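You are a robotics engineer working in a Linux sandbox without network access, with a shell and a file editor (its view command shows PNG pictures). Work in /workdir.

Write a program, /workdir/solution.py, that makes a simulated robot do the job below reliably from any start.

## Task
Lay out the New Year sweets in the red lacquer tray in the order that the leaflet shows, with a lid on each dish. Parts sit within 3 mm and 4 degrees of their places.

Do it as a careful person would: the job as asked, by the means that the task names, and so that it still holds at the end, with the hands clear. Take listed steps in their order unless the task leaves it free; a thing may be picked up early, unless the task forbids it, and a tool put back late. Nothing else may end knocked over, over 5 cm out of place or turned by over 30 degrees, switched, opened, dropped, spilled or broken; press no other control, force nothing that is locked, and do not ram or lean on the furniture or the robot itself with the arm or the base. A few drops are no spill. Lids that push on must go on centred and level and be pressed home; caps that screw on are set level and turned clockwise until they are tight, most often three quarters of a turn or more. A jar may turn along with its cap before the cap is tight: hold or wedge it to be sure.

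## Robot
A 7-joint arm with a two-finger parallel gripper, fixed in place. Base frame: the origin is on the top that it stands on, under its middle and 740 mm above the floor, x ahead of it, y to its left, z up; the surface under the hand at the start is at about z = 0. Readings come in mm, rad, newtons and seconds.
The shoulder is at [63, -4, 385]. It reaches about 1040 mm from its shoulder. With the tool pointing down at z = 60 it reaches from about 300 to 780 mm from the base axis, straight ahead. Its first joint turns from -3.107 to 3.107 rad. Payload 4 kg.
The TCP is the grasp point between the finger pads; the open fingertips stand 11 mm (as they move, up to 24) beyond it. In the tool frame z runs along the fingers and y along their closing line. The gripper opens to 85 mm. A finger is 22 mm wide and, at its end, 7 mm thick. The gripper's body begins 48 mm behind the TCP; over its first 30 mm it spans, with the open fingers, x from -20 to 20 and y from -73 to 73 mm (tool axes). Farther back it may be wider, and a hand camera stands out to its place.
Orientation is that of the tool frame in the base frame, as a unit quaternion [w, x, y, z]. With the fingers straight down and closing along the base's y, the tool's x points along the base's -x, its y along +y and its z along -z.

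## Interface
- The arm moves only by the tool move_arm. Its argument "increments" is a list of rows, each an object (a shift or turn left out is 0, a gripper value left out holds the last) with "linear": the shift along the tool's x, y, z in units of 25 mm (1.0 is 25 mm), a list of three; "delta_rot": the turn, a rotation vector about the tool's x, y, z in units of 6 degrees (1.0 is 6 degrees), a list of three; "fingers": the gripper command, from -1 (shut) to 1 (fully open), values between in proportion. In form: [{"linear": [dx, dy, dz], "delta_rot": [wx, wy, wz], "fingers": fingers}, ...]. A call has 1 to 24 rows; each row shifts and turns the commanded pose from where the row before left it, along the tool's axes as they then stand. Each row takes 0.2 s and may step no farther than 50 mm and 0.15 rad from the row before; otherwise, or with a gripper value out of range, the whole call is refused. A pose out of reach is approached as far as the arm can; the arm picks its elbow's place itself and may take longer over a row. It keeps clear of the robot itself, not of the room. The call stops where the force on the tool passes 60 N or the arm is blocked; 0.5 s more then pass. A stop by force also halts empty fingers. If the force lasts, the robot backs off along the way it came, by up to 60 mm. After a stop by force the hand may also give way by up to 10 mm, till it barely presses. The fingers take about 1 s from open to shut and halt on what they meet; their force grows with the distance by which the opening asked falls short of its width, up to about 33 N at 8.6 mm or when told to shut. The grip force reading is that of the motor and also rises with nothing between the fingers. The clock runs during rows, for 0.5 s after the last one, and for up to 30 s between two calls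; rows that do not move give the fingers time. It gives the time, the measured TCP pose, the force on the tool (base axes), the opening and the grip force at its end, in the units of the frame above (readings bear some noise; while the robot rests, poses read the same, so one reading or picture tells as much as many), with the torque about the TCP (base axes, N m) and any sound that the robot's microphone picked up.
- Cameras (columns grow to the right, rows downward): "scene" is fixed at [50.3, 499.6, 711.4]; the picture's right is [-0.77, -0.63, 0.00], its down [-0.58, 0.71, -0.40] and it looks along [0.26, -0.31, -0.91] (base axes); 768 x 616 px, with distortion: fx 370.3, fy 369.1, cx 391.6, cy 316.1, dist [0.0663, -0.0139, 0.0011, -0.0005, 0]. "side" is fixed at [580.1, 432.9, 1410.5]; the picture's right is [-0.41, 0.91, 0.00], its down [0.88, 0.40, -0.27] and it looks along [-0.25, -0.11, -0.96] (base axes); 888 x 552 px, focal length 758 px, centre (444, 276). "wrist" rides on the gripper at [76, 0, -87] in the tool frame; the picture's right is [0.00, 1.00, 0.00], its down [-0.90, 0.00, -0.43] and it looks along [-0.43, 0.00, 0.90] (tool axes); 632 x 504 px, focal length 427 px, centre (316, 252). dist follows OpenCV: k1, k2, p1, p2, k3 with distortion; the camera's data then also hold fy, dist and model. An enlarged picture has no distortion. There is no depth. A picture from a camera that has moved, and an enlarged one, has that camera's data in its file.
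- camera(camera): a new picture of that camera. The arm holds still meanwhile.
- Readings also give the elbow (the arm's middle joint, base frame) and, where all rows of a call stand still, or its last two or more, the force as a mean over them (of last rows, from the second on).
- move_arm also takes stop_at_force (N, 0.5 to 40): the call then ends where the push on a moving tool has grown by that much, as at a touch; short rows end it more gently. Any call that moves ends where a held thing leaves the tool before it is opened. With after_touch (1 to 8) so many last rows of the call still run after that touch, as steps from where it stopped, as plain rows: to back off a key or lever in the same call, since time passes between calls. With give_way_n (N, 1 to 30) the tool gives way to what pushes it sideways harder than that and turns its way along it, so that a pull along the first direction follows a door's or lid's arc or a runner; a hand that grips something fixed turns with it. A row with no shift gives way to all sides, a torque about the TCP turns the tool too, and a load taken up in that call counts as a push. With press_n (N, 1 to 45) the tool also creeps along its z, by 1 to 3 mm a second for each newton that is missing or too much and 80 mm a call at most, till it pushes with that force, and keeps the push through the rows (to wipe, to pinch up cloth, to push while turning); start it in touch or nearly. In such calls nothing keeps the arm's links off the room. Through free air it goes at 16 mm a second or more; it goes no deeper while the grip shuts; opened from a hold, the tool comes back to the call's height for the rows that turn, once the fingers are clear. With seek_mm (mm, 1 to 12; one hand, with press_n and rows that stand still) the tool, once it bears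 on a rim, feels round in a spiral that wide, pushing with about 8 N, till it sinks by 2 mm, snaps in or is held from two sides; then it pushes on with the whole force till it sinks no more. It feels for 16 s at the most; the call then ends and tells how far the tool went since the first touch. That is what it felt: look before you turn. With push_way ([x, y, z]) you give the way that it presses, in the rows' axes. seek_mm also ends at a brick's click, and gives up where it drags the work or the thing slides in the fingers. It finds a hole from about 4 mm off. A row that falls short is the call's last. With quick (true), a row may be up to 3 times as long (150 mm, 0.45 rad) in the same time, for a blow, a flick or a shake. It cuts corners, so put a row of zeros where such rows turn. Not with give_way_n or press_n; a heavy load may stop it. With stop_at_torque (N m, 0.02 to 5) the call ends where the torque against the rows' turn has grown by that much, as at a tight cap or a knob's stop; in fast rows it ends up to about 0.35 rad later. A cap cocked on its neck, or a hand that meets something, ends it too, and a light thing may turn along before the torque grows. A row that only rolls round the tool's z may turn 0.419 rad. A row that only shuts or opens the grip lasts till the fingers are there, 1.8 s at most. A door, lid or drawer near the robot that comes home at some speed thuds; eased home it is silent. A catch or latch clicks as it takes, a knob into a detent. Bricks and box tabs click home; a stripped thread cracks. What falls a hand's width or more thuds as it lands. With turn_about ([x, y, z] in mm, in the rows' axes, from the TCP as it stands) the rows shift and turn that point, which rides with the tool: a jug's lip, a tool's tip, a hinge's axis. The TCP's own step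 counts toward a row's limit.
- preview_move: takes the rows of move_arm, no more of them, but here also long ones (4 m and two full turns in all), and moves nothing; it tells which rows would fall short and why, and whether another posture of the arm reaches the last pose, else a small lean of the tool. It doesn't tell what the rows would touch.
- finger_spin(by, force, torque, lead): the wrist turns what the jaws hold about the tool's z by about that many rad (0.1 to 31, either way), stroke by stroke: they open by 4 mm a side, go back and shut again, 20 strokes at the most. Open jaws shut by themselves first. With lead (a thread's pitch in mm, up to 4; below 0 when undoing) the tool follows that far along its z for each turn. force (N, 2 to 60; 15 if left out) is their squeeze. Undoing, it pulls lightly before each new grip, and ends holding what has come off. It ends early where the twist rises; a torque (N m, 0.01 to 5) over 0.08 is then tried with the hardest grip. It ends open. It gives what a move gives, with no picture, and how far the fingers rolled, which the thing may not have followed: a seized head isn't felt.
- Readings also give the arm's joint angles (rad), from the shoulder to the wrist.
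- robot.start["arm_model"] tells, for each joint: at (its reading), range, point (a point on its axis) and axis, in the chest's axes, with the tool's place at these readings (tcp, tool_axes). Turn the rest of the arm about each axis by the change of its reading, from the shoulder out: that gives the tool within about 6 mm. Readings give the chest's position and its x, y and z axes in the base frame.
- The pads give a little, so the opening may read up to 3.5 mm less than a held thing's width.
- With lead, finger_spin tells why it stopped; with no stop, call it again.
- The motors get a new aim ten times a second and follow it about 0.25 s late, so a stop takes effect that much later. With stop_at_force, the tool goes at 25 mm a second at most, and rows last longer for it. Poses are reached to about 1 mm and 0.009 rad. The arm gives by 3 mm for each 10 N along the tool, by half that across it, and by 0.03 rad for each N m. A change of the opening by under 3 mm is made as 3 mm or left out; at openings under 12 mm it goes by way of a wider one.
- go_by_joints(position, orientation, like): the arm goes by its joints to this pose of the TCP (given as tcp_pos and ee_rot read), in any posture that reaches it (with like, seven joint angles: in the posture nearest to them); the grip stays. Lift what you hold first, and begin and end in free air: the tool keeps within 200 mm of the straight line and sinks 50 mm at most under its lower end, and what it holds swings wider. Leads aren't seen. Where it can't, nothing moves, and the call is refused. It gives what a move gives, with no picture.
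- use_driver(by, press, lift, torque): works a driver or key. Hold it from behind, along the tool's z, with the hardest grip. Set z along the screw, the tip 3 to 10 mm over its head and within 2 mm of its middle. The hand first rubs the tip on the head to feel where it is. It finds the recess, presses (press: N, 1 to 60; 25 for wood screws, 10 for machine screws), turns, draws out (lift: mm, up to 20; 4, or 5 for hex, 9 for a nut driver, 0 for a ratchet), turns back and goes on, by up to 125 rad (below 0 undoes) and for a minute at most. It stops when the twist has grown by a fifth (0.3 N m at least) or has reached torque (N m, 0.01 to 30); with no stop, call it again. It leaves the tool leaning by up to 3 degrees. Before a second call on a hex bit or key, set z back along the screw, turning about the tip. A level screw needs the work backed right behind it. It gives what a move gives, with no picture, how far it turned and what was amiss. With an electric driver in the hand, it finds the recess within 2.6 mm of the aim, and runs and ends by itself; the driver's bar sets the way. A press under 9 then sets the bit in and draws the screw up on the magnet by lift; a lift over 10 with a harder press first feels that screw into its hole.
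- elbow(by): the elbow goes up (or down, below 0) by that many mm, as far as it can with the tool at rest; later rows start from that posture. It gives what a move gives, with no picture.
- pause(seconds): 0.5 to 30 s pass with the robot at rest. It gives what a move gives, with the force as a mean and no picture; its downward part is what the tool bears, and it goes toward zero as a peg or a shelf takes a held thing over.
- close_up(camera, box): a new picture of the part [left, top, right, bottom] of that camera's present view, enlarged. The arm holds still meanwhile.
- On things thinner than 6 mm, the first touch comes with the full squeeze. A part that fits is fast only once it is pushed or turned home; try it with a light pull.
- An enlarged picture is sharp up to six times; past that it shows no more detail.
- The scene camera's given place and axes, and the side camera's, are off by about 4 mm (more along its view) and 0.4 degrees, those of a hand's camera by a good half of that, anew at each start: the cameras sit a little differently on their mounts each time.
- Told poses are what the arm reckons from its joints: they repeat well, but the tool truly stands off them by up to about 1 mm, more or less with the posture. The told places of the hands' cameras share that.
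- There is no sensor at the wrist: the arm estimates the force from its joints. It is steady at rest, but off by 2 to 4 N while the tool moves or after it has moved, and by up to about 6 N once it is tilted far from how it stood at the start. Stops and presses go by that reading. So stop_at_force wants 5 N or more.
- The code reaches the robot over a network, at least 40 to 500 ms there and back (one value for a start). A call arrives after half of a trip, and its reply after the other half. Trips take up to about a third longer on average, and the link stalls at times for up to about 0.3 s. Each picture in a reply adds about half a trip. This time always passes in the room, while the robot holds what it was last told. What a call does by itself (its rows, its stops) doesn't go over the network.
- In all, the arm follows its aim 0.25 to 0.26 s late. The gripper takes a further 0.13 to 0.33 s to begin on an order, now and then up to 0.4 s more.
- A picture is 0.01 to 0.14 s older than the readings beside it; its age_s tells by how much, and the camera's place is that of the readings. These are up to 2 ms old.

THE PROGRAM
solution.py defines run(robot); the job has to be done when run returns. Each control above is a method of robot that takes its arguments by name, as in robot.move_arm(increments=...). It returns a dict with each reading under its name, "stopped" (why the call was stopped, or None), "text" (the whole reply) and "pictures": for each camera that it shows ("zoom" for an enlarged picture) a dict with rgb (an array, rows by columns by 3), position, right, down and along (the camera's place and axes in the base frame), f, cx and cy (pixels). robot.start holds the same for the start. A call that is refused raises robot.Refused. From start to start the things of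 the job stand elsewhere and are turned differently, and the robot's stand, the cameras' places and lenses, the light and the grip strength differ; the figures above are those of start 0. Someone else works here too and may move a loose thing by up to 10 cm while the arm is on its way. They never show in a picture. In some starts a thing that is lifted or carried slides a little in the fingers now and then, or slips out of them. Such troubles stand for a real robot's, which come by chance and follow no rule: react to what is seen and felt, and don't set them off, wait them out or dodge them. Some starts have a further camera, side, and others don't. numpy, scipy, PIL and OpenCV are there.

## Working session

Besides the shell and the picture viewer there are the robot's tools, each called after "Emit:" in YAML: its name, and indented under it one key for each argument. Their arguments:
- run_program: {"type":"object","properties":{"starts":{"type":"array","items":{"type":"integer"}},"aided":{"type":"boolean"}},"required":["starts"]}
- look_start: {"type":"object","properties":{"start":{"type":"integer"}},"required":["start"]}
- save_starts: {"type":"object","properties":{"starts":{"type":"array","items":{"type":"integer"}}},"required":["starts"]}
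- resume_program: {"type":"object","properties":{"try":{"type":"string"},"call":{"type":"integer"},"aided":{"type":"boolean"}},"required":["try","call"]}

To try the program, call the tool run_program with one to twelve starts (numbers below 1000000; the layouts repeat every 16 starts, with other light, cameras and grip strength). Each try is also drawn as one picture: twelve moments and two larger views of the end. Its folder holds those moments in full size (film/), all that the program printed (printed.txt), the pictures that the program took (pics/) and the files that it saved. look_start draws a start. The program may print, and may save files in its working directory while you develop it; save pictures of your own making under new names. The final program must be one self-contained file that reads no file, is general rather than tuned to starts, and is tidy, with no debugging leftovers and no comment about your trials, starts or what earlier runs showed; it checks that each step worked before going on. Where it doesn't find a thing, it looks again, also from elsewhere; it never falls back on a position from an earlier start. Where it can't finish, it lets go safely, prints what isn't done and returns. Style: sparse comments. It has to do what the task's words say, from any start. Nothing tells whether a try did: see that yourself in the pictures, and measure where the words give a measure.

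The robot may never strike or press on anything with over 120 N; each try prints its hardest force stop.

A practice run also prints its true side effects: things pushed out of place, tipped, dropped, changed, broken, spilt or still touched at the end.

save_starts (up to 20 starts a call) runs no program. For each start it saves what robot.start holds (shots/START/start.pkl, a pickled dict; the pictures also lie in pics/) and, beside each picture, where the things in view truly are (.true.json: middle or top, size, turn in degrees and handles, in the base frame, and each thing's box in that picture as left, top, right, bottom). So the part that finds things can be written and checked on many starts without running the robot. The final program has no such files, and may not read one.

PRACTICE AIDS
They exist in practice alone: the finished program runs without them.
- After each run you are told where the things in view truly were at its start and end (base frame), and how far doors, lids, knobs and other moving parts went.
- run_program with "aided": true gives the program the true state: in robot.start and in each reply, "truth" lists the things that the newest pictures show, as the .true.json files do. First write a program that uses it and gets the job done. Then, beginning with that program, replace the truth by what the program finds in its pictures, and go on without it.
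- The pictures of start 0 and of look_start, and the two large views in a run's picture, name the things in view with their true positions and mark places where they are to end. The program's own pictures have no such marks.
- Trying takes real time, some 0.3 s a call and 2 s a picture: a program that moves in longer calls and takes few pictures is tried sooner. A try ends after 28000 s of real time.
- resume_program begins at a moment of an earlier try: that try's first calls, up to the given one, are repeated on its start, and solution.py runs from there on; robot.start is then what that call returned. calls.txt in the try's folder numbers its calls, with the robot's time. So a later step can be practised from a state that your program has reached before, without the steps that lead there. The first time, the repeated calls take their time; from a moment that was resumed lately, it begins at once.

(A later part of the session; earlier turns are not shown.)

```bash
cd /workdir && cat src/f_job.py; cat dev/hook.py; cat dev/build.sh
```

```text
# ---------------------------------------------------------------- the job

SEATS = ORDER + ("cup",) + tuple(f"lid on {name}" for name in ORDER)
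CARRY = 90.0
TOUCH = 7.0
# How far something may be from where it is expected: in x, y, z and about them.
ROUGH, FINE = (2, 2, 1.0, 1e-4, 1e-4, 0.02), (0.4, 0.4, 0.3, 1e-4, 1e-4, 0.005)
UNMOVED = (0.3, 0.3, 0.3, 0.005, 0.005, 0.006)


class Misplaced(Trouble):
    """A part was let go and does not sit right."""


def label(name):
    return f"{name} dish" if name.split()[-1] in ORDER else name


def standing_off(T):
    """The tool drawn back from T to where the camera sees well what is between the fingers there."""
    return within_reach(T @ frame((-30, 0, -95)))


class Job:
    def __init__(self, robot):
        self.robot, self.arm = robot, Arm(robot)
        self.mount = np.eye(4)
        self.fixed = fixed_heights(None, np.zeros(GRID.shape[:2], bool))
        self.tray = None
        self.loose, self.seated = [], {}
        self.held, self.in_hand, self.origin = None, None, None
        self.failures, self.failed_holds = Counter(), []
        self.lost = True

    # ---- looking and getting about

    def look(self):
        return View(self.robot.camera(camera="wrist")["pictures"]["wrist"], self.arm.width, self.mount)

    def relief(self, without=None):
        heights = self.fixed.copy()
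        things = [(TRAY, self.tray)] if self.tray is not None else []
        things += [(p.shape, p.pose) for p in self.loose + list(self.seated.values()) if p not in (without, self.held)]
        for shape, pose in things:
            tops = [apply(pose, shape.outline[0] + UP)] + [apply(pose, circle(KNOB_RADIUS, LID_HEIGHT)[0])] * (shape is LID)
            for top in tops:
                layer = cv2.fillConvexPoly(np.zeros_like(heights), cv2.convexHull(cells(top)[:, ::-1].copy()), top[:, 2].max())
                heights = np.maximum(heights, layer)
        return Relief(heights)

    def must(self, stopped):
        if self.held and self.arm.width < GRASPS[self.held.shape.name].width - 6:
            raise Trouble("it slipped out of the fingers")
        if stopped:
            raise Trouble(stopped)

    def travel(self, goal):
        """Goes up, across and down to the goal by the clearest way."""
        arm, relief, points = self.arm, self.relief(), hand_points(self.arm.width)
        if self.held:
            points = np.r_[points, apply(self.in_hand, body_points(self.held.shape))]
        near = gap(arm.aim, goal) < 70 and np.linalg.norm(offset(arm.aim, goal)[3:]) < 0.3
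        lowest = max(arm.aim[2, 3], goal[2, 3]) if near else CARRY + points[:, 2].max()
        ways = []
        for rise, bulge in product((0, 20, 45, 90, 180), (0, 50, 110)):
            ends = [within_reach(raised(T, max(0, lowest + rise - T[2, 3]))) for T in (arm.aim, goal)]
            way = arm.path(*ends, bulge)
            ways.append((relief.crowding(way, points).mean() + 0.003 * rise + 0.002 * bulge, ends[0], way))
        _, above, way = min(ways, key=lambda w: w[0])
        if above[2, 3] > arm.aim[2, 3] + 2:
            self.must(arm.move(above))
        self.must(arm.glide(way, 32 if self.held else 45))
        if way[-1][2, 3] > goal[2, 3] + 2:
            self.must(arm.move(goal, 12, stop_at_force=15))

    def look_down(self, eye):
        T = tool_pose((0, 0, 0), bearing(eye - SHOULDER) - np.pi / 2, LOOK_DOWN)
        self.travel(within_reach(frame(eye - apply(T, CAMERA[:3, 3])) @ T))
        self.arm.lift_elbow()
        return self.look()

    # ---- finding the tray and the parts

    def shift_tray(self, pose):
        for part in self.seated.values():
            part.pose = pose @ inv(self.tray) @ part.pose
        self.tray = pose

    def blockers(self, part):
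        """The parts in the tray that may hide some of this one."""
        return [(p.shape, p.pose) for p in self.seated.values()
                if p is not part and p.shape is not LID and not (part and part.shape is LID and p.shape is DISH)]

    def find_tray(self, views):
        """The tray's pose, with its slots numbered as before if it has been seen before."""
        hints = [f for v in views for f in search(v, TRAY, 0, v.eye, 0.7 * v.eye[2], 1, 3.0)]
        hint = best_of(hints)
        if hint.score < 0.36:
            return None
        near = showing(views, TRAY, hint.pose)
        pose = fit(TRAY, hint.pose, near, 4, (30, 30, 0.3, 1e-4, 1e-4, 0.5)).pose
        if self.tray is None:
            return pose

        def likeness(T):
            dishes = [p for p in self.seated.values() if p.shape is DISH]
            named = sum(identify(DISH, T @ inv(self.tray) @ p.pose, near) == p.name for p in dishes)
            return named - 0.2 * abs(wrap(yaw(T) - yaw(self.tray)))
        return max((pose @ spin(k * FIFTH) for k in range(5)), key=likeness)

    def calibrate(self):
        views, outward = [], bearing(self.tray[:3, 3] - SHOULDER)
        for psi in outward + np.pi + np.sign(roll(self.arm.aim)) * np.array([2.0, 0.0, -2.0]):
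            self.travel(within_reach(tool_pose(self.tray[:3, 3] + 160 * UP - 25 * heading(psi), psi)))
            views.append(self.look())
        mount = np.eye(4)
        for view in views:
            view.calibrate(mount)
        found = calibrate(self.tray, views, mount)
        if found.score < 0.55:
            self.tray = None
            raise Trouble("the tray is not where it was seen")
        self.mount, self.tray = mount, levelled(found.pose)

    def survey(self):
        """Looks over the whole table, from further places as long as something is missing."""
        self.arm.grip(85)
        self.must(self.arm.move(within_reach(raised(self.arm.aim, max(0, 375 - self.arm.aim[2, 3])))))
        wanted = [seat.split()[0] for seat in SEATS if seat not in self.seated]
        views, self.loose = [], []
        for radius, height, count in ((450, 530, 13), (570, 420, 12), (380, 400, 10)):
            bearings = np.linspace(1.45, -1.55, count)[::1 if bearing(wrist(self.arm.aim)) > 0 else -1]
            views += [self.look_down(SHOULDER * (1, 1, 0) + radius * heading(b) + height * UP) for b in bearings]
            tray = self.find_tray(views)
            if tray is None:
                continue
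            if self.tray is None:
                self.tray = tray
                self.calibrate()
                for view in views:
                    view.calibrate(self.mount)
                leaflet = find_leaflet(views)
                self.fixed = fixed_heights(leaflet, find_trug(views))
                front = yaw(leaflet[0]) + np.pi if leaflet else bearing(SHOULDER - self.tray[:3, 3])
                self.tray = self.tray @ spin(np.round(wrap(front - yaw(self.tray)) / FIFTH) * FIFTH)
            else:
                self.shift_tray(tray)
            self.loose = find_parts(views, wanted, lambda T: any(gap(T, p.pose) < 30 for p in self.seated.values()))
            if len(self.loose) == len(wanted):
                break
        if self.tray is None:
            raise Trouble("the tray is not to be seen")
        self.lost = False

    # ---- taking a part

    def dish_under(self, seat):
        return self.seated[seat.split()[-1]] if seat.startswith("lid") else None

    def place_of(self, seat):
        if seat in ORDER:
            return self.tray @ spin(ORDER.index(seat) * FIFTH) @ frame((SLOT_RADIUS, 0, TRAY_FLOOR))
        if seat == "cup":
            return self.tray @ frame(TRAY_FLOOR * UP)
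        return raised(self.dish_under(seat).pose, DISH_HEIGHT - LID_LIP)

    def awkwardness(self, shape, tools, without):
        grasp = GRASPS[shape.name]
        return self.relief(without).crowding(tools, hand_points(grasp.width + 2 * grasp.play)) + [strain(T) for T in tools]

    def plan(self, parts, seats):
        """The next of these parts, its seat and its hold, such that the others can be done too."""
        shape = parts[0].shape
        poses, leaning = holds(shape)
        taking = np.array([self.awkwardness(shape, p.pose @ poses, p) for p in parts])
        setting = np.array([self.awkwardness(shape, self.place_of(s) @ poses, self.dish_under(s)) for s in seats])
        if shape is CUP:
            setting = np.tile(setting.reshape(-1, len(LEANS)).min(0), (1, len(ROUND)))
        costs = taking[:, None] + setting + leaning
        for part, hold in self.failed_holds:
            if part.shape is shape:
                alike = np.array([np.linalg.norm(offset(hold, T)[3:]) < 0.25 for T in poses])
                costs += 3 * alike * np.array([gap(p.pose, part.pose) < 20 for p in parts])[:, None, None]
        rows, columns = linear_sum_assignment(costs.min(2))
        i, j = min(zip(rows, columns), key=lambda pair: costs[pair].min())
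        return parts[i], seats[j], poses[costs[i, j].argmin()]

    def sight(self, part, view):
        """Finds the part again near its last place. Returns whether it lies much as it was thought to."""
        hints = search(view, part.shape, part.pose[2, 3], part.pose[:3, 3], 60, 2)
        found = settle(part.shape, [part.pose] + [f.pose for f in hints], [view], 3, self.blockers(part))
        if found.score < part.shape.good - 0.22 or found.share < 0.5 or identify(part.shape, found.pose, [view]) != part.name:
            raise Trouble(f"the {label(part.name)} is not where it was")
        if part.shape is CUP:
            found.pose = found.pose @ spin(yaw(part.pose) - yaw(found.pose))
        change, part.pose = offset(part.pose, found.pose), found.pose
        return np.linalg.norm(change[:3]) < 15 and np.linalg.norm(change[3:]) < 0.25

    def take(self, part, hold):
        """Picks the part up. Returns False if it lies otherwise than planned for."""
        arm, shape, grasp = self.arm, part.shape, GRASPS[part.shape.name]
        arm.opening = grasp.width + 2 * grasp.play
        self.travel(standing_off(part.pose @ hold))
        arm.lift_elbow()
        views = [self.look()]
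        if not self.sight(part, views[0]):
            return False
        over = frame((shape.height - grasp.tip + 14) * UP)
        self.must(arm.move(part.pose @ over @ hold, 15, stop_at_force=10))
        views.append(self.look())
        found = settle(shape, [part.pose], views, 1.5, self.blockers(part))
        if gap(found.pose, part.pose) > 8 or fit(shape, found.pose, views[1:], 1, LOOSE).score < shape.good - 0.3:
            self.must(arm.move(standing_off(arm.aim)))
            return False
        part.pose = found.pose
        self.must(arm.move(part.pose @ over @ frame(-6 * UP) @ hold, 8, stop_at_force=TOUCH))
        arm.move(part.pose @ hold, 4, stop_at_force=TOUCH)
        if np.linalg.norm(offset(arm.pose, part.pose @ hold)[:3]) > 4.5:
            raise Trouble("the fingers did not get down round the part")
        reached = arm.pose
        arm.grip(grasp.width - 12)
        if abs(arm.width + 0.5 - grasp.width) > 3.5:
            raise Trouble("the fingers did not close on the part")
        self.held, self.origin = part, part.pose
        self.in_hand = frame((inv(reached) @ part.pose @ hold)[:3, 3] * (1, 0, 1)) @ inv(hold)
        self.must(arm.move(raised(arm.aim, 30), 10))
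        self.check_hold(self.look(), (2, 2, 2, 0.02, 0.02, 0.04))
        return True

    def check_hold(self, view, sigmas):
        """Measures how the held part sits in the fingers."""
        part = self.held
        found = track(part.shape, view.tool @ self.in_hand, view, sigmas)
        if found.score < part.shape.good - 0.35:
            raise Trouble("the held part is not seen in the fingers")
        part.pose, self.in_hand = found.pose, inv(view.tool) @ found.pose

    # ---- setting it down

    def check_place(self, view, sigmas, dish=None):
        """Measures where the tray stands, by the tray itself or by one of its dishes."""
        shape, pose = (DISH, dish.pose) if dish else (TRAY, self.tray)
        others = self.blockers(dish) + ([(self.held.shape, self.held.pose)] if self.held else [])
        found = track(shape, pose, view, sigmas, others, (10, 10, 1.0, 1e-4, 1e-4, 0.2))
        if found.score < 0.5:
            raise Trouble("the tray is not where it was")
        self.shift_tray(levelled(found.pose) @ inv(pose) @ self.tray)

    def set_down(self, seat):
        arm, part, dish = self.arm, self.held, self.dish_under(seat)
        entry = LID_LIP if dish else TRAY_HEIGHT - TRAY_FLOOR
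        turn = np.eye(4)
        if part.shape is CUP:
            tools = [self.place_of(seat) @ spin(a) @ inv(self.in_hand) for a in ROUND]
            turning = np.abs([wrap(roll(T) - roll(arm.aim)) for T in tools])
            turn = spin(ROUND[np.argmin(self.awkwardness(CUP, tools, part) + 0.1 * turning)])

        def over(height, aside=(0, 0)):
            return self.place_of(seat) @ frame((*aside, height)) @ turn @ inv(self.in_hand)

        for aside in ((0, 0), (0, 0), (1, 0), (-1, 0), (0, 1), (0, -1)):
            behind = over(0) @ frame((-38, 0, -50))
            self.travel(within_reach(raised(behind, max(0, over(52)[2, 3] - behind[2, 3]))))
            arm.lift_elbow()
            for sigmas, heights in ((ROUGH, (52, entry + 20)), (FINE, (entry + 8, entry + 4.5, entry + 1.5))):
                view = self.look()
                self.check_hold(view, UNMOVED)
                self.check_place(view, sigmas, dish)
                if reach_margin(over(0)) < -1:
                    raise Trouble("its place is out of reach with this hold")
                for height in heights:
                    self.must(arm.move(over(height, aside), 3 + height / 4, stop_at_force=10))
            arm.move(over(-5, aside), 2, stop_at_force=TOUCH)
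            self.must(None)
            if offset(over(0), arm.pose)[2] < 0.5 * entry:
                break
            self.must(arm.move(raised(arm.aim, 25), 8))
        else:
            raise Trouble(f"the {label(seat)} does not go into its place")
        self.let_go()
        self.loose.remove(part)
        self.seated[seat], part.pose = part, self.place_of(seat)
        self.must(arm.move(standing_off(raised(arm.aim, -30))))
        view = self.look()
        if not dish:
            self.check_place(view, ROUGH)
        self.verify(seat, [view])

    def let_go(self):
        grasp = GRASPS[self.held.shape.name]
        self.held.pose, self.held = self.arm.pose @ self.in_hand, None
        self.arm.grip(grasp.width + 10)
        self.must(self.arm.move(raised(self.arm.aim, 30), 8))

    def verify(self, seat, views):
        """Measures the part in this seat. If no view shows it well in place, it counts as loose again."""
        part, place = self.seated[seat], self.place_of(seat)
        for view in views:
            found = track(part.shape, place, view, (1.5, 1.5, 0.7, 0.003, 0.003, 0.03), self.blockers(part))
            miss = offset(place, found.pose)
            seen = found.score > part.shape.good - 0.32
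            turned = abs(miss[5]) > 0.055 and part.shape is not CUP
            if seen and np.hypot(*miss[:2]) < 2.4 and miss[2] < 2.2 and tilt(found.pose) < 0.045 and not turned:
                part.pose = stepped(place, miss * (1, 1, 0, 0, 0, 1))
                return
        del self.seated[seat]
        part.pose = found.pose if seen else place
        self.loose.append(part)
        raise Misplaced(f"the {label(seat)} does not sit right")

    def inspect(self):
        """Checks the lids and the cup from above; the lids bear witness for their dishes."""
        views = [self.look_down(self.tray[:3, 3] + 300 * UP + 30 * heading(a)) for a in (0, np.pi)]
        self.check_place(views[0], ROUGH)
        for seat in [s for s in self.seated if f"lid on {s}" not in self.seated]:
            self.verify(seat, views)

    # ---- the whole

    def recover(self):
        """Sets down what is held where it came from and draws the open hand up."""
        arm = self.arm
        arm.grip(arm.opening)
        if self.held and arm.width > GRASPS[self.held.shape.name].width - 6:
            try:
                self.travel(within_reach(raised(self.origin, 25) @ inv(self.in_hand)))
            except Trouble:
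                pass
            for _ in range(4):
                if arm.move(raised(arm.aim, -40), 5, stop_at_force=TOUCH):
                    break
        self.held = None
        arm.grip(arm.width + 10)
        arm.move(raised(arm.aim, 60), 10, stop_at_force=20)

    def open_seats(self):
        """The seats still to fill, in order, but for those given up and the lids of missing dishes."""
        return [s for s in SEATS if s not in self.seated and self.failures[s.split()[0]] < 8 * (1 + s.startswith("lid"))
                and (not s.startswith("lid") or s.split()[-1] in self.seated)]

    def do_next(self, seats):
        name = seats[0].split()[0]
        for _ in range(4):
            parts = [p for p in self.loose if p.name == name]
            if not parts:
                self.failures[name] += 3
                raise Trouble(f"the {label(name)} is not to be found")
            part, seat, hold = self.plan(parts, seats if name == "lid" else seats[:1])
            try:
                if self.take(part, hold):
                    return self.set_down(seat)
            except Trouble:
                self.failed_holds.append((Part(part.name, part.shape, self.origin if self.held else part.pose), hold))
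                raise
        raise Trouble(f"the {label(name)} cannot be made out clearly")

    def run(self):
        while sum(self.failures.values()) < 40 and self.failures["looking"] < 5:
            step = "looking"
            try:
                if self.lost:
                    self.survey()
                seats = self.open_seats()
                if not seats:
                    self.inspect()
                    break
                step = seats[0].split()[0]
                self.do_next(seats)
            except (Trouble, self.robot.Refused) as trouble:
                print(f"Trying again: {trouble}")
                self.failures[step] += 1
                if not isinstance(trouble, Misplaced):
                    self.recover()
                    self.lost = True
        self.arm.move(within_reach(raised(self.arm.aim, max(0, 250 - self.arm.aim[2, 3]))), stop_at_force=20)
        undone = [label(seat) for seat in SEATS if seat not in self.seated]
        print("Not done: " + ", ".join(undone) if undone else "All is in place.")


def run(robot):
    Job(robot).run()


# ==== dev hooks
import pickle, time, traceback
np.set_printoptions(precision=2, suppress=True, linewidth=220)
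_log = open('log.txt', 'w'); _pics = []; _truth = {}; _t0 = time.time()
def L(*a): print(*a, file=_log); _log.flush()
def _p(T): return np.r_[T[:3, 3], np.degrees(yaw(T)), np.degrees(tilt(T))]
def _terr(shape, T):
    c = apply(T, UP * shape.height / 2); key = {'tray': 'lacquer', 'dish': 'sweet dish', 'cup': 'cup', 'lid': 'petal lid'}[shape.name]
    X = [x for x in _truth.get('now', []) if key in x['name'] and 'board' not in x['name']]
    if not X: return ''
    x = min(X, key=lambda x: np.linalg.norm(c - x['centre']))
    dy = yaw(T) - np.radians(x['yaw']) - (np.pi / 2 + FIFTH / 2 if shape is TRAY else 0)
    return 'err %s' % np.r_[c - x['centre'], np.degrees(wrap(dy, shape.period)) if shape.period else 0, np.degrees(tilt(T)) - x['tilt']]
def _wrap(owner, name, after, before=None):
    f = owner[name] if isinstance(owner, dict) else getattr(owner, name)
    def g(*a, **k):
        if before: before(*a, **k)
        r = f(*a, **k); after(r, *a, **k); return r
    if isinstance(owner, dict): owner[name] = g
    else: setattr(owner, name, g)
_quiet = [0]
def _follow(r, arm, poses, **o):
    rp = arm.reply
    extra = [l for l in rp['text'].split('\n') if 'sound' in l or 'click' in l or 'thud' in l]
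    if not _quiet[0] or r: L('    mv n%d t%.0f' % (len(poses), rp['t']), np.array(rp['tcp_pos']), 'miss', offset(poses[-1], arm.pose)[:3].round(1), np.degrees(offset(poses[-1], arm.pose)[3:]).round(1), 'F', np.array(rp['contact_force']).round(0), 'w', rp['width'], 'q', np.array(rp['joint angles'])[[2, 4, 6]].round(1), (r or '')[:90], *extra)
_wrap(Arm, 'follow', _follow)
def _look(v, job):
    _pics.append(dict(jpg=cv2.imencode('.png', v.rgb)[1], told=v.told, f=v.f, centre=v.centre, width=v.width, mount=job.mount.copy(), truth=_truth.get('now'), held=job.held and job.held.name, in_hand=job.in_hand, tray=job.tray, seated={k: p.pose for k, p in job.seated.items()}, fits=[]))
    v.index = len(_pics) - 1
_wrap(Job, 'look', _look)
_depth = [0]
def _fitted(r, shape, guesses, views, *a, **k):
    _depth[0] -= 1
    if _depth[0] == 0 and not _quiet[0]:
        L('  fit pic%d' % views[-1].index, shape.name, _p(r.pose), 'score %.2f share %.2f' % (r.score, r.share), 'd', offset(guesses[0], r.pose)[:3].round(1), np.degrees(offset(guesses[0], r.pose)[3:]).round(1), _terr(shape, r.pose))
        _pics[views[-1].index]['fits'].append((shape.name, r.pose, guesses[0], r.score))
def _in(*a, **k): _depth[0] += 1
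for _n in ('refine', 'settle'): _wrap(globals(), _n, _fitted, _in)
_wrap(globals(), 'track', lambda r, sh, g, v, *a, **k: _fitted(r, sh, [g], [v]), _in)
def _surveyed(r, job):
    _quiet[0] = 0
    L('SURVEY tray', _p(job.tray), 'mount', offset(np.eye(4), job.mount) * [1, 1, 1, 57, 57, 57], 'pics', len(_pics), 'cpu', round(time.time() - _t0))
    for p in job.loose: L('   ', p.name, _p(p.pose))
def _q(*a, **k): _quiet[0] = 1
_wrap(Job, 'survey', _surveyed, _q)
_wrap(globals(), 'find_leaflet', lambda r, v: L('leaflet', r and (_p(r[0]), r[1], r[2])))
def _planned(r, job, parts, seats):
    part, seat, hold = r; A = part.pose @ hold; B = job.place_of(seat) @ hold
    L('PLAN', part.name, _p(part.pose), '->', seat, 'lean', round(split(hold)[1][1], 2), 'margins', round(reach_margin(A)), round(reach_margin(B)), 'roll', round(roll(A), 1), round(roll(B), 1), 'crowd',
      *[job.relief(w).crowding([T], hand_points(GRASPS[part.shape.name].width + 2 * GRASPS[part.shape.name].play)).round(1) for T, w in ((A, part), (B, job.dish_under(seat)))])
_wrap(Job, 'plan', _planned)
def _set(r, job, seat):
    p = job.seated.get(seat)
    if p: L('SET', seat, _p(inv(job.place_of(seat)) @ p.pose), 't', job.arm.reply['t'], 'cpu', round(time.time() - _t0))
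_wrap(Job, 'set_down', _set)
_trouble_init = Trouble.__init__
def _ti(self, *a): _quiet[0] = 0; _depth[0] = 0; L('TROUBLE', *a); _trouble_init(self, *a)
Trouble.__init__ = _ti
_run = run
def run(robot):
    class Spy:
        start, Refused = robot.start, robot.Refused
        def __getattr__(self, n):
            def g(**k):
                r = getattr(robot, n)(**k)
                if n == 'camera' and 'truth' in r: _truth['now'] = r['truth']
                return r
            return g
    try: _run(Spy())
    except Exception: traceback.print_exc(file=_log); print(traceback.format_exc()[-300:])
    pickle.dump(_pics, open('pics.pkl', 'wb')); _log.close()
#!/bin/bash
cd /workdir
cat src/a_geom.py src/b_shapes.py src/c_vision.py src/c2_find.py src/d_arm.py src/e_plan.py src/f_job.py > solution.py
[ "$1" = final ] || cat dev/hook.py >> solution.py
python -m pyflakes solution.py 2>/dev/null || python -c "import ast;ast.parse(open('solution.py').read())"
```

```bash
cd /workdir && ls runs && grep -n -v "^    mv" runs/009_start34/log.txt | cut -c1-200 | head -150
```

```text
002_start2
003_start0
004_start0
005_start2
005_start4
006_start17
006_start18
006_start19
006_start22
006_start24
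006_start26
006_start31
007_start0
008_start16
009_start31
009_start33
009_start34
009_start35
1:leaflet (array([474.13, 362.25,   0.  ,  -0.33,   0.  ]), 215, np.float64(1.7561704002997542))
2:SURVEY tray [ 331.89  265.14    0.   -175.38    0.  ] mount [-1.97 -0.34  0.33  0.01 -0.09 -0.01] pics 16 cpu 150
3:    yellow [363.98 464.78   7.59  91.04   0.6 ]
4:    blue [390.42 548.02   7.59 -89.96   0.73]
5:    green [256.19 548.85   6.24 -90.12   0.71]
6:    orange [399.5  690.04   2.87 -66.62  10.34]
7:    lid [ 231.25   60.19    8.87 -108.06    1.55]
8:    white [240.31 658.88   4.42 124.69   0.82]
9:    lid [386.1   75.55   6.06 117.53  11.55]
10:    lid [389.14 -63.36   8.48 -90.39   2.02]
11:    lid [ 388.79 -151.12    7.87  -90.14    0.37]
12:    lid [ 269.2  -116.43    7.91  -94.02    0.63]
13:    cup [193.22 434.79   2.8   -0.84  14.73]
14:PLAN white [240.31 658.88   4.42 124.69   0.82] -> white lean 0.0 margins 47 84 roll 2.5 -2.4 crowd [0.] [1.2]
16:  fit pic16 dish [240.26 658.05   8.05 124.38   0.  ] score 1.00 share 1.00 d [-0.1 -0.8  3.6] [-0.5 -0.6 -0.3] err [ 1.26  0.05  0.05 -0.62  0.  ]
18:  fit pic17 dish [240.25 657.89   8.07 124.52   0.  ] score 0.99 share 1.00 d [-0.  -0.2  0. ] [-0.   0.   0.1] err [ 1.25 -0.11  0.07 -0.48  0.  ]
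23:  fit pic18 dish [240.72 657.2   38.44 124.5    0.11] score 1.00 share 0.82 d [-0.5 -0.5 -0.5] [0.  0.  0.1] err [ 0.77  0.23 -0.56 -0.5   0.11]
27:  fit pic19 dish [ 266.54  297.81   58.06 -175.29    0.94] score 1.00 share 0.83 d [-0.2 -0.6 -4. ] [ 0.7  0.6 -0. ] err [ 0.76 -0.37  0.06 -0.29 -0.06]
28:  fit pic19 tray [ 331.9   265.28   -0.17 -175.33    0.  ] score 0.82 share 0.53 d [ 0.   0.1 -0.2] [-0.   0.   0.1] err [ 0.9   0.28 -0.17 -0.33  0.  ]
31:  fit pic20 dish [ 269.82  259.94   39.71 -175.28    0.  ] score 1.00 share 0.83 d [ 0. -0. -0.] [ 0. -0. -0.] err [ 0.82 -0.02  0.71 -0.28 -1.  ]
32:  fit pic20 tray [ 331.94  265.31   -0.17 -175.32    0.  ] score 0.76 share 0.44 d [ 0.  0. -0.] [-0.  0.  0.] err [ 0.94  0.31 -0.17 -0.32  0.  ]
40:  fit pic21 tray [ 332.19  265.5    -0.11 -175.38    0.  ] score 0.83 share 0.66 d [0.2 0.2 0.1] [ 0.   0.  -0.1] err [ 1.19  0.5  -0.11 -0.38  0.  ]
41:  fit pic21 dish [ 269.84  260.92    9.93 -175.26    0.  ] score 1.00 share 1.00 d [0.4 0.5 0. ] [-0.   0.   0.1] err [ 0.84 -0.07 -0.07 -0.26  0.  ]
42:SET white [-0.48 -0.46  0.    0.12  0.  ] t 118.5 cpu 227
43:PLAN orange [399.5  690.04   2.87 -66.62  10.34] -> orange lean 0.5 margins 15 19 roll -0.8 -1.4 crowd [0.] [3.5]
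45:  fit pic22 dish [398.6  692.19   3.85 -66.29   5.12] score 1.00 share 1.00 d [-0.9  2.2  1. ] [ 5.2 -0.3  0.4] err [ 1.48  0.71 -2.22 -0.29 -4.88]
47:  fit pic23 dish [397.45 690.66   5.79 -66.53   9.18] score 1.00 share 1.00 d [-1.2 -1.5  1.9] [-4.   1.9 -0.3] err [ 0.9   0.33 -0.43 -0.53 -0.82]
52:  fit pic24 dish [397.37 691.62  35.86 -66.47   8.99] score 0.99 share 0.75 d [-0.3 -0.1 -0.2] [-0.  -0.1  0.2] err [ 0.82  0.24 -0.35 -0.47 -1.01]
55:TROUBLE it slipped out of the fingers
59:SURVEY tray [ 332.14  264.4     0.   -175.3     0.  ] mount [-1.97 -0.34  0.33  0.01 -0.09 -0.01] pics 38 cpu 365
60:    yellow [364.27 464.81   7.74  90.85   0.3 ]
61:    blue [390.16 547.99   7.57 -89.12   0.61]
62:    lid [ 231.44   59.99    8.32 -107.39    1.87]
63:    green [256.05 548.79   7.25 -89.99   1.13]
64:    orange [395.28 607.3    7.09 -71.53   0.77]
65:    lid [386.19  75.52   5.76 117.7   11.71]
66:    lid [389.08 -63.25   7.85 -90.14   2.34]
67:    lid [ 388.88 -151.02    8.25  -90.18    1.37]
68:    lid [ 268.54 -116.51    6.37  -93.32    2.57]
69:    cup [193.29 435.     3.57  -0.35  15.27]
70:PLAN orange [395.28 607.3    7.09 -71.53   0.77] -> orange lean 0.0 margins 30 78 roll -0.7 -0.9 crowd [59.8] [1.3]
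73:  fit pic38 dish [394.04 608.5    7.3  -71.96   0.  ] score 1.00 share 1.00 d [-1.2  1.2  0.2] [ 0.7 -0.3 -0.4] err [ 0.04 -0.5  -0.7   0.04  0.  ]
75:  fit pic39 dish [394.29 608.72   8.16 -71.91   0.  ] score 1.00 share 1.00 d [0.2 0.2 0.9] [ 0. -0.  0.] err [ 0.29 -0.28  0.16  0.09  0.  ]
78:TROUBLE the fingers did not get down round the part
82:SURVEY tray [ 332.31  264.29    0.   -175.35    0.  ] mount [-1.97 -0.34  0.33  0.01 -0.09 -0.01] pics 53 cpu 503
83:    yellow [364.91 464.71   7.09  90.76   0.21]
84:    blue [390.58 548.27   6.44 -88.82   0.72]
85:    green [256.34 548.56   7.13 -90.11   1.02]
86:    orange [395.59 608.32   5.9  -71.74   1.09]
87:    lid [ 231.18   59.69    7.74 -107.51    1.45]
88:    lid [388.88 -63.64   7.57 -90.29   2.2 ]
89:    lid [ 388.66 -151.31    7.67  -90.13    1.16]
90:    lid [386.3   75.41   5.64 117.32  11.39]
91:    lid [ 269.2  -116.62    7.36  -94.58    3.19]
92:    cup [194.45 434.61  -1.76   0.39  14.6 ]
93:PLAN orange [395.59 608.32   5.9  -71.74   1.09] -> orange lean 0.0 margins 27 78 roll 2.4 2.2 crowd [58.2] [1.3]
96:  fit pic53 dish [394.4  609.4    7.14 -72.01   0.  ] score 1.00 share 1.00 d [-1.2  1.1  1.2] [ 0.8 -0.7 -0.3] err [ 0.4  -0.6  -0.86 -0.01  0.  ]
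98:  fit pic54 dish [394.62 609.4    8.4  -72.04   0.  ] score 0.93 share 1.00 d [0.2 0.  1.3] [-0.  0. -0.] err [ 0.62 -0.6   0.4  -0.04  0.  ]
101:TROUBLE the fingers did not get down round the part
105:SURVEY tray [ 332.06  264.41    0.01 -175.39    0.  ] mount [-1.97 -0.34  0.33  0.01 -0.09 -0.01] pics 68 cpu 632
106:    yellow [364.46 464.59   7.94  90.91   0.4 ]
107:    green [254.79 548.25   9.19 -89.58   2.33]
108:    lid [ 231.26   60.34    9.05 -107.77    0.44]
109:    lid [388.73 -63.15   7.28 -90.09   0.58]
110:    lid [ 388.68 -151.2     8.08  -90.21    0.84]
111:    blue [390.23 548.32   6.61 -88.43   1.44]
112:    lid [385.72  76.16   5.06 117.22  10.45]
113:    orange [395.34 609.35   6.27 -72.31   0.95]
114:    lid [ 268.42 -116.11    5.92  -93.75    2.79]
115:    cup [193.98 434.44   0.69  -0.03  14.46]
116:PLAN orange [395.34 609.35   6.27 -72.31   0.95] -> orange lean 0.0 margins 27 78 roll -0.8 -0.9 crowd [57.9] [1.3]
119:  fit pic68 dish [394.25 610.64   7.89 -72.76   0.  ] score 1.00 share 1.00 d [-1.1  1.3  1.6] [ 0.8 -0.6 -0.5] err [ 0.25 -0.36 -0.11  0.24  0.  ]
121:  fit pic69 dish [394.23 610.65   7.69 -72.73   0.  ] score 1.00 share 1.00 d [-0.   0.  -0.2] [ 0. -0.  0.] err [ 0.23 -0.35 -0.31  0.27  0.  ]
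124:TROUBLE the fingers did not get down round the part
128:SURVEY tray [ 332.62  264.12   -0.01 -175.4     0.  ] mount [-1.97 -0.34  0.33  0.01 -0.09 -0.01] pics 83 cpu 746
129:    yellow [365.29 464.51   5.95  90.87   0.43]
130:    blue [392.01 548.91   5.66 -88.24   0.45]
131:    green [256.62 549.02   5.31 -89.94   1.11]
132:    orange [396.51 611.2    5.17 -73.28   0.66]
133:    lid [ 231.49   60.28    9.04 -107.76    0.7 ]
134:    lid [389.23 -63.42   8.79 -90.31   0.55]
135:    lid [386.27  75.67   6.95 117.18   8.96]
136:    lid [ 268.94 -116.58    7.96  -94.26    0.83]
137:    lid [ 388.79 -150.32    7.06  -90.35    0.91]
138:    cup [194.93 434.11  -3.09  -0.5   15.19]
139:PLAN orange [396.51 611.2    5.17 -73.28   0.66] -> orange lean 0.0 margins 27 78 roll 2.4 2.2 crowd [56.6] [1.3]
142:  fit pic83 dish [394.78 611.94   7.16 -73.27   0.  ] score 1.00 share 1.00 d [-1.7  0.7  2. ] [ 0.6 -0.3  0. ] err [ 0.78 -0.06 -0.84 -0.27  0.  ]
144:  fit pic84 dish [394.79 611.92   7.69 -73.22   0.  ] score 1.00 share 1.00 d [ 0.  -0.   0.5] [0. 0. 0.] err [ 0.79 -0.08 -0.31 -0.22  0.  ]
147:TROUBLE the fingers did not get down round the part
151:SURVEY tray [ 332.24  264.28    0.03 -175.42    0.  ] mount [-1.97 -0.34  0.33  0.01 -0.09 -0.01] pics 98 cpu 881
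152:    yellow [364.87 464.58   7.34  90.81   0.48]
153:    blue [390.4  549.02   6.07 -87.76   1.37]
154:    orange [395.59 611.05   5.7  -72.87   1.34]
155:    green [256.22 548.68   6.9  -89.9    1.22]
156:    lid [ 231.35   60.17    9.19 -107.67    0.21]
157:    lid [389.19 -62.82   7.31 -91.15   3.85]
158:    lid [386.47  75.37   5.71 117.84  11.34]
159:    lid [ 269.12 -116.4     7.54  -94.04    0.42]
160:    lid [ 389.09 -151.19    7.92  -89.92    1.6 ]
161:    cup [194.12 434.54  -2.19   0.19  14.36]
162:PLAN orange [395.59 611.05   5.7  -72.87   1.34] -> orange lean 0.25 margins 79 36 roll -0.9 -1.1 crowd [58.5] [2.8]
165:  fit pic98 dish [394.58 611.92   7.21 -73.32   0.  ] score 1.00 share 1.00 d [-1.   0.9  1.5] [ 1.  -0.9 -0.5] err [ 0.58 -0.08 -0.79 -0.32  0.  ]
167:  fit pic99 dish [394.49 612.07   7.5  -73.4    0.  ] score 0.95 share 1.00 d [-0.1  0.2  0.3] [ 0.   0.  -0.1] err [ 0.49  0.07 -0.5  -0.4   0.  ]
170:TROUBLE the fingers did not get down round the part
174:SURVEY tray [ 332.35  264.31    0.01 -175.39    0.  ] mount [-1.97 -0.34  0.33  0.01 -0.09 -0.01] pics 113 cpu 1005
175:    yellow [364.82 464.64   7.55  90.78   0.29]
176:    blue [391.11 552.76   6.11 -86.64   1.07]
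177:    green [256.5  548.72   6.97 -89.92   1.06]
178:    lid [ 231.29   59.95    8.28 -107.37    1.52]
179:    lid [386.14  75.52   5.68 117.4   11.44]
180:    orange [395.86 614.74   5.11 -74.71   1.39]
181:    lid [388.72 -63.44   7.87 -90.45   0.48]
182:    lid [ 388.7  -151.17    8.49  -90.45    0.21]
183:    lid [ 269.12 -116.89    8.85  -94.29    0.92]
184:    cup [197.67 433.98  -3.92  -0.28  17.49]
185:PLAN orange [395.86 614.74   5.11 -74.71   1.39] -> orange lean -0.25 margins 74 36 roll 2.3 2.0 crowd [60.3] [2.8]
188:  fit pic113 dish [395.25 615.71   7.68 -75.21   0.  ] score 1.00 share 1.00 d [-0.6  1.   2.6] [ 0.9 -1.1 -0.5] err [ 1.25 -0.29 -0.32 -0.21  0.  ]
190:  fit pic114 dish [395.23 615.49   7.96 -75.24   0.  ] score 1.00 share 1.00 d [-0.  -0.2  0.3] [-0.  0. -0.] err [ 1.23 -0.51 -0.04 -0.24  0.  ]
193:TROUBLE the fingers did not get down round the part
197:SURVEY tray [ 332.33  264.54   -0.   -175.36    0.  ] mount [-1.97 -0.34  0.33  0.01 -0.09 -0.01] pics 128 cpu 1135
198:    yellow [364.73 464.91   7.38  90.86   0.06]
199:    blue [391.45 555.6    7.21 -86.41   0.48]
200:    green [256.97 549.14   5.14 -90.4    0.88]
201:    orange [396.05 614.75   6.42 -75.8    1.21]
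202:    lid [ 231.38   60.33    8.73 -107.5     1.13]
203:    lid [386.25  75.84   6.09 117.22  10.36]
204:    lid [389.16 -62.97   7.87 -90.61   2.04]
205:    lid [ 388.82 -150.98    7.38  -90.19    1.66]
206:    lid [ 269.3  -116.57    8.16  -94.09    0.64]
207:    cup [193.56 434.66  -2.5   -0.89  13.47]
208:PLAN orange [396.05 614.75   6.42 -75.8    1.21] -> orange lean 0.0 margins 20 78 roll -0.8 -0.9 crowd [61.3] [1.3]
211:  fit pic128 dish [394.31 615.93   7.23 -75.84   0.  ] score 1.00 share 1.00 d [-1.7  1.2  0.8] [ 1.1 -0.5 -0. ] err [ 0.31 -0.07 -0.77  0.16  0.  ]
213:  fit pic129 dish [394.57 616.17   7.59 -75.84   0.  ] score 1.00 share 1.00 d [0.3 0.2 0.4] [ 0. -0.  0.] err [ 0.57  0.17 -0.41  0.16  0.  ]
216:TROUBLE the fingers did not get down round the part
220:SURVEY tray [ 332.14  264.44   -0.02 -175.29    0.  ] mount [-1.97 -0.34  0.33  0.01 -0.09 -0.01] pics 143 cpu 1254
221:    yellow [364.41 465.04   7.91  90.72   0.88]
222:    blue [390.82 555.37   8.11 -86.24   0.37]
223:    lid [ 231.04   60.17    7.68 -107.21    1.2 ]
224:    lid [385.91  75.53   5.18 117.71  11.7 ]
225:    lid [388.97 -63.17   7.99 -90.36   1.67]
226:    orange [395.55 614.85   7.17 -75.28   0.86]
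227:    lid [ 388.69 -151.1     8.33  -90.16    0.99]
228:    lid [ 269.05 -116.87    8.98  -94.16    0.62]
229:    green [255.96 546.89   9.44 -89.36   2.96]
230:    cup [195.22 434.34  -1.01  -1.32  15.47]
231:PLAN green [255.96 546.89   9.44 -89.36   2.96] -> green lean 0.0 margins 130 150 roll -1.2 0.4 crowd [0.] [1.2]
233:  fit pic143 dish [255.6  549.85   7.96 -90.06   0.  ] score 1.00 share 1.00 d [-0.4  3.  -1.5] [ 2.6 -1.3 -0.7] err [ 0.6  -0.15 -0.04 -0.06  0.  ]
235:  fit pic144 dish [255.67 549.82   7.56 -90.07   0.  ] score 0.99 share 1.00 d [ 0.1 -0.  -0.4] [-0. -0. -0.] err [ 0.67 -0.18 -0.44 -0.07  0.  ]
240:  fit pic145 dish [256.02 549.73  37.17 -89.98   0.32] score 0.97 share 0.80 d [-0.1  0.1 -0. ] [-0.1 -0.  -0. ] err [ 0.05 -0.37 -0.83  0.02  0.32]
242:TROUBLE it slipped out of the fingers
```

```bash
cd /workdir && grep -n -B12 -A14 "TROUBLE" runs/009_start35/log.txt | cut -c1-200 | head -80; echo ------; grep -n -B8 -A22 "TROUBLE" runs/009_start33/log.txt | cut -c1-220 | head -80
```

```text
203-    mv n4 t411 [ 221.5 -397.4  137.7] miss [0.8 0.1 0. ] [0.3 0.1 0. ] F [-0.  0.  2.] w 30.0 q [ 0.2 -0.2 -1. ] 
204-  fit pic56 lid [ 198.37 -417.68    7.47 -137.62    0.  ] score 0.88 share 1.00 d [-0.1 -0.1 -0.2] [ 0.  -0.   0.1] err [ 1.37  0.32 -1.03  0.38  0.  ]
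205-    mv n7 t416 [ 198.1 -417.7   69. ] miss [-0.3 -0.   0.2] [-0.1 -0.  -0.1] F [-1.  0.  2.] w 30.0 q [ 0.2 -0.3 -0.9] 
206-  fit pic57 lid [ 198.32 -417.64    7.6  -137.58    0.  ] score 0.72 share 1.00 d [-0.1  0.   0.1] [-0. -0.  0.] err [ 1.32  0.36 -0.9   0.42  0.  ]
207-    mv n4 t423 [ 220.2 -397.7  164.2] miss [-0.1 -0.3  0.3] [-0.1  0.1  0.1] F [-1. -0. -1.] w 30.0 q [ 0.2 -0.2 -1. ] 
208-PLAN lid [ 198.37 -417.68    7.47 -137.62    0.  ] -> lid on yellow lean 0.0 margins 191 149 roll -1.2 -0.3 crowd [0.] [0.9]
209-    mv n2 t425 [ 220.2 -397.4  163.4] miss [-0.3  0.1 -0.7] [-0.1  0.1  0.1] F [-1.  0. -2.] w 30.0 q [ 0.2 -0.2 -1. ] 
210-    mv n4 t427 [ 220.8 -397.1  137.1] miss [ 0.3  0.4 -0.4] [-0.   0.1  0.1] F [ 1. -0.  2.] w 30.0 q [ 0.2 -0.2 -1. ] 
211-  fit pic58 lid [ 198.49 -417.67    7.31 -137.56    0.  ] score 0.89 share 1.00 d [ 0.1  0.  -0.2] [-0.   0.   0.1] err [ 1.49  0.33 -1.19  0.44  0.  ]
212-    mv n6 t432 [ 198.9 -416.8   68.9] miss [0.4 0.9 0.3] [-0.   0.1  0. ] F [0. 1. 2.] w 30.0 q [ 0.1 -0.3 -0.9] 
213-  fit pic59 lid [ 198.44 -417.6     7.33 -137.58    0.  ] score 0.74 share 1.00 d [-0.1  0.1  0. ] [ 0. -0. -0.] err [ 1.44  0.4  -1.17  0.42  0.  ]
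214-    mv n4 t439 [ 220.8 -397.5  164.4] miss [-0.2 -0.8  0.6] [-0.1  0.   0. ] F [ 0. -0. -2.] w 30.0 q [ 0.2 -0.2 -1. ] 
215:TROUBLE the lid cannot be made out clearly
216-    mv n1 t440 [ 220.7 -397.   164. ] miss [-0.1  0.3 -0.3] [-0.1  0.   0. ] F [ 1. -1. -2.] w 30.0 q [ 0.2 -0.2 -1. ] 
217-    mv n1 t442 [ 220.4 -396.7  163.9] miss [-0.3  0.4 -0.2] [-0.  0.  0.] F [ 1. -1. -2.] w 40.0 q [ 0.2 -0.2 -1. ] 
218-    mv n8 t445 [ 220.1 -397.3  224.2] miss [-0.4 -0.5  0.3] [-0.  0.  0.] F [ 1. -0. -0.] w 40.0 q [ 0.3 -0.2 -1.1] 
219-SURVEY tray [397.19 -31.47   0.01 120.24   0.  ] mount [ 1.79 -2.28  0.88  0.09  0.1   0.01] pics 73 cpu 659
220-    lid [ 216.08 -135.6     9.18 -169.21    0.96]
221-    lid [ 348.72 -254.83    9.42 -109.63    0.52]
222-    lid [ 108.25 -266.15    8.59  -11.95    0.41]
223-    lid [ 239.61 -329.75    8.44   48.31    1.69]
224-    lid [ 198.83 -417.45    8.28 -137.56    1.03]
225-PLAN lid [ 348.72 -254.83    9.42 -109.63    0.52] -> lid on green lean 0.0 margins 133 93 roll 2.2 2.0 crowd [0.] [0.9]
226-    mv n23 t514 [ 347.4 -282.9  138.2] miss [ 1.4  0.7 -1.5] [0.3 0.1 0.2] F [2. 1. 1.] w 30.4 q [ 0.3 -0.4  2.6] 
227-  fit pic73 lid [ 348.52 -255.54    7.28 -109.98    0.  ] score 0.95 share 1.00 d [-0.2 -0.7 -2.1] [ 0.5  0.1 -0.3] err [ 1.52 -0.54 -1.22  0.02  0.  ]
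228-    mv n7 t519 [ 349.  -255.1   68.1] miss [ 0.5  0.4 -0.5] [0.1 0.2 0.2] F [ 0. -1.  1.] w 30.4 q [ 0.2 -0.4  2.6] 
229-  fit pic74 lid [ 348.44 -255.49    7.61 -109.94    0.  ] score 0.93 share 1.00 d [-0.1  0.1  0.3] [-0.  0.  0.] err [ 1.44 -0.49 -0.89  0.06  0.  ]
------
160-    mv n16 t368 [409.2 112.  166.3] miss [ 1.  -0.4 -0.3] [ 0.2  0.2 -0.3] F [-0.  0.  2.] w 70.4 q [ 0.9 -0.9 -1.5] 
161-  fit pic58 cup [396.89  93.16   7.62   0.     0.  ] score 0.88 share 1.00 d [ 1.2 -0.1 -0.2] [-0.7 -0.1  0.2] err [-0.11  0.16 -0.38  0.    0.  ]
162-    mv n6 t374 [396.7  91.7 104.5] miss [ 0.3 -0.6  0.7] [ 0.1  0.3 -0.2] F [1. 2. 2.] w 70.4 q [ 0.1 -0.5 -1.9] 
163-  fit pic59 cup [396.87  93.15   7.97  -0.21   0.  ] score 0.86 share 1.00 d [-0.  -0.   0.4] [ 0. -0.  0.] err [-0.13  0.15 -0.03  0.    0.  ]
164-    mv n2 t376 [396.5  93.   98.4] miss [0.1 0.7 0.3] [ 0.1  0.3 -0.2] F [1. 2. 2.] w 70.4 q [ 0.1 -0.5 -1.9] 
165-    mv n9 t379 [396.3  92.6  70.3] miss [-0.1  0.3  0.2] [ 0.1 -0.3  0.1] F [0. 1. 2.] w 70.4 q [ 0.  -0.5 -1.8] 
166-    mv n1 t380 [396.3  92.6  70.5] miss [-0.   0.1  0.2] [ 0.1 -0.2  0.1] F [0. 1. 2.] w 56.0 q [ 0.  -0.5 -1.8] 
167-    mv n5 t382 [396.8  92.4 100. ] miss [ 0.5 -0.2 -0.5] [ 0.  -0.1  0. ] F [1. 1. 1.] w 44.4 q [ 0.1 -0.5 -1.8] stopped in row 5: the held thing left the tool; the commanded pose is now the measured one
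168:TROUBLE it slipped out of the fingers
169-    mv n1 t383 [396.7  92.3  99.8] miss [-0.1 -0.1 -0.2] [-0.1  0.1  0. ] F [1. 1. 1.] w 44.4 q [ 0.1 -0.5 -1.8] 
170-    mv n1 t384 [396.7  92.3  99.8] miss [-0. -0. -0.] [-0.   0.1  0. ] F [1. 1. 1.] w 54.5 q [ 0.1 -0.5 -1.8] 
171-    mv n8 t387 [396.9  92.  160.8] miss [ 0.2 -0.3  1. ] [ 0.  -0.1 -0. ] F [-1.  1.  2.] w 54.5 q [ 0.3 -0.4 -1.9] 
172-SURVEY tray [ 343.71 -116.62    0.01  159.43    0.  ] mount [ 1.63 -0.3   0.35 -0.    0.08  0.01] pics 73 cpu 687
173-    lid [  24.11 -292.57    8.22   35.      2.25]
174-    lid [ 255.07 -294.26    8.16  -10.11   10.14]
175-    lid [ 149.81 -376.12    8.93 -137.57    1.45]
176-    lid [ 125.04 -217.93    9.27 -137.86    0.98]
177-    lid [  84.89 -435.22    8.24 -137.51    0.8 ]
178-    cup [402.06  94.27   8.91   0.02   0.55]
179-PLAN cup [402.06  94.27   8.91   0.02   0.55] -> cup lean -0.05 margins 97 60 roll -2.1 1.3 crowd [0.] [3.3]
180-    mv n20 t454 [408.4 118.8 165.8] miss [ 0.1 -0.4 -1.4] [-0.3  0.3  0. ] F [-1.  2.  2.] w 70.4 q [ 0.8 -0.8 -1.4] 
181-  fit pic73 cup [402.92  95.5    7.82   0.     0.  ] score 0.88 share 1.00 d [ 0.9  1.2 -1.1] [ 0.5  0.  -0. ] err [-1.08 -0.5  -0.18  0.    0.  ]
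182-    mv n6 t461 [403.2  94.4 103.6] miss [ 0.5 -0.1 -0.4] [-0.1 -0.1  0.2] F [0. 2. 2.] w 70.4 q [ 0.1 -0.4 -1.7] 
183-  fit pic74 cup [403.03  95.55   8.17   0.02   0.  ] score 0.83 share 1.00 d [0.1 0.  0.3] [ 0. -0.  0.] err [-0.97 -0.45  0.17  0.    0.  ]
184-    mv n2 t463 [403.3  93.7  98.1] miss [ 0.5 -0.9 -0.2] [ 0.1 -0.1  0.2] F [-0.  0.  2.] w 70.4 q [ 0.1 -0.4 -1.7] 
185-    mv n8 t465 [402.3  95.2  70.2] miss [-0.5  0.6 -0.1] [-0.1  0.1 -0.4] F [1. 2. 2.] w 70.4 q [ 0.  -0.4 -1.7] 
186-    mv n1 t467 [402.4  95.3  70.6] miss [0.  0.2 0.4] [-0.1 -0.1 -0.2] F [1. 2. 3.] w 55.6 q [ 0.  -0.4 -1.7] 
187-    mv n5 t468 [402.1  95.  100.3] miss [-0.3 -0.3 -0.2] [-0.   0.1 -0.1] F [ 2.  1. -1.] w 55.6 q [ 0.  -0.3 -1.8] 
188-  fit pic75 cup [401.71  95.28  38.3   -0.34   0.  ] score 0.80 share 0.79 d [-0.   0.4  0.2] [ 0. -0.  0.] err [-0.28 -0.66  0.3   0.    0.  ]
189-    mv n3 t470 [402.5  95.  153.6] miss [ 0.3 -0.1  0.5] [-0.  -0.1 -0.1] F [-0.  1. -1.] w 55.6 q [ 0.1 -0.3 -1.8] 
190-    mv n8 t473 [370.6 -94.7 152.3] miss [ 0.  -0.  -0.8] [0.3 0.1 0.1] F [1. 0. 1.] w 55.6 q [ 0.2 -0.4 -1.7] 
```

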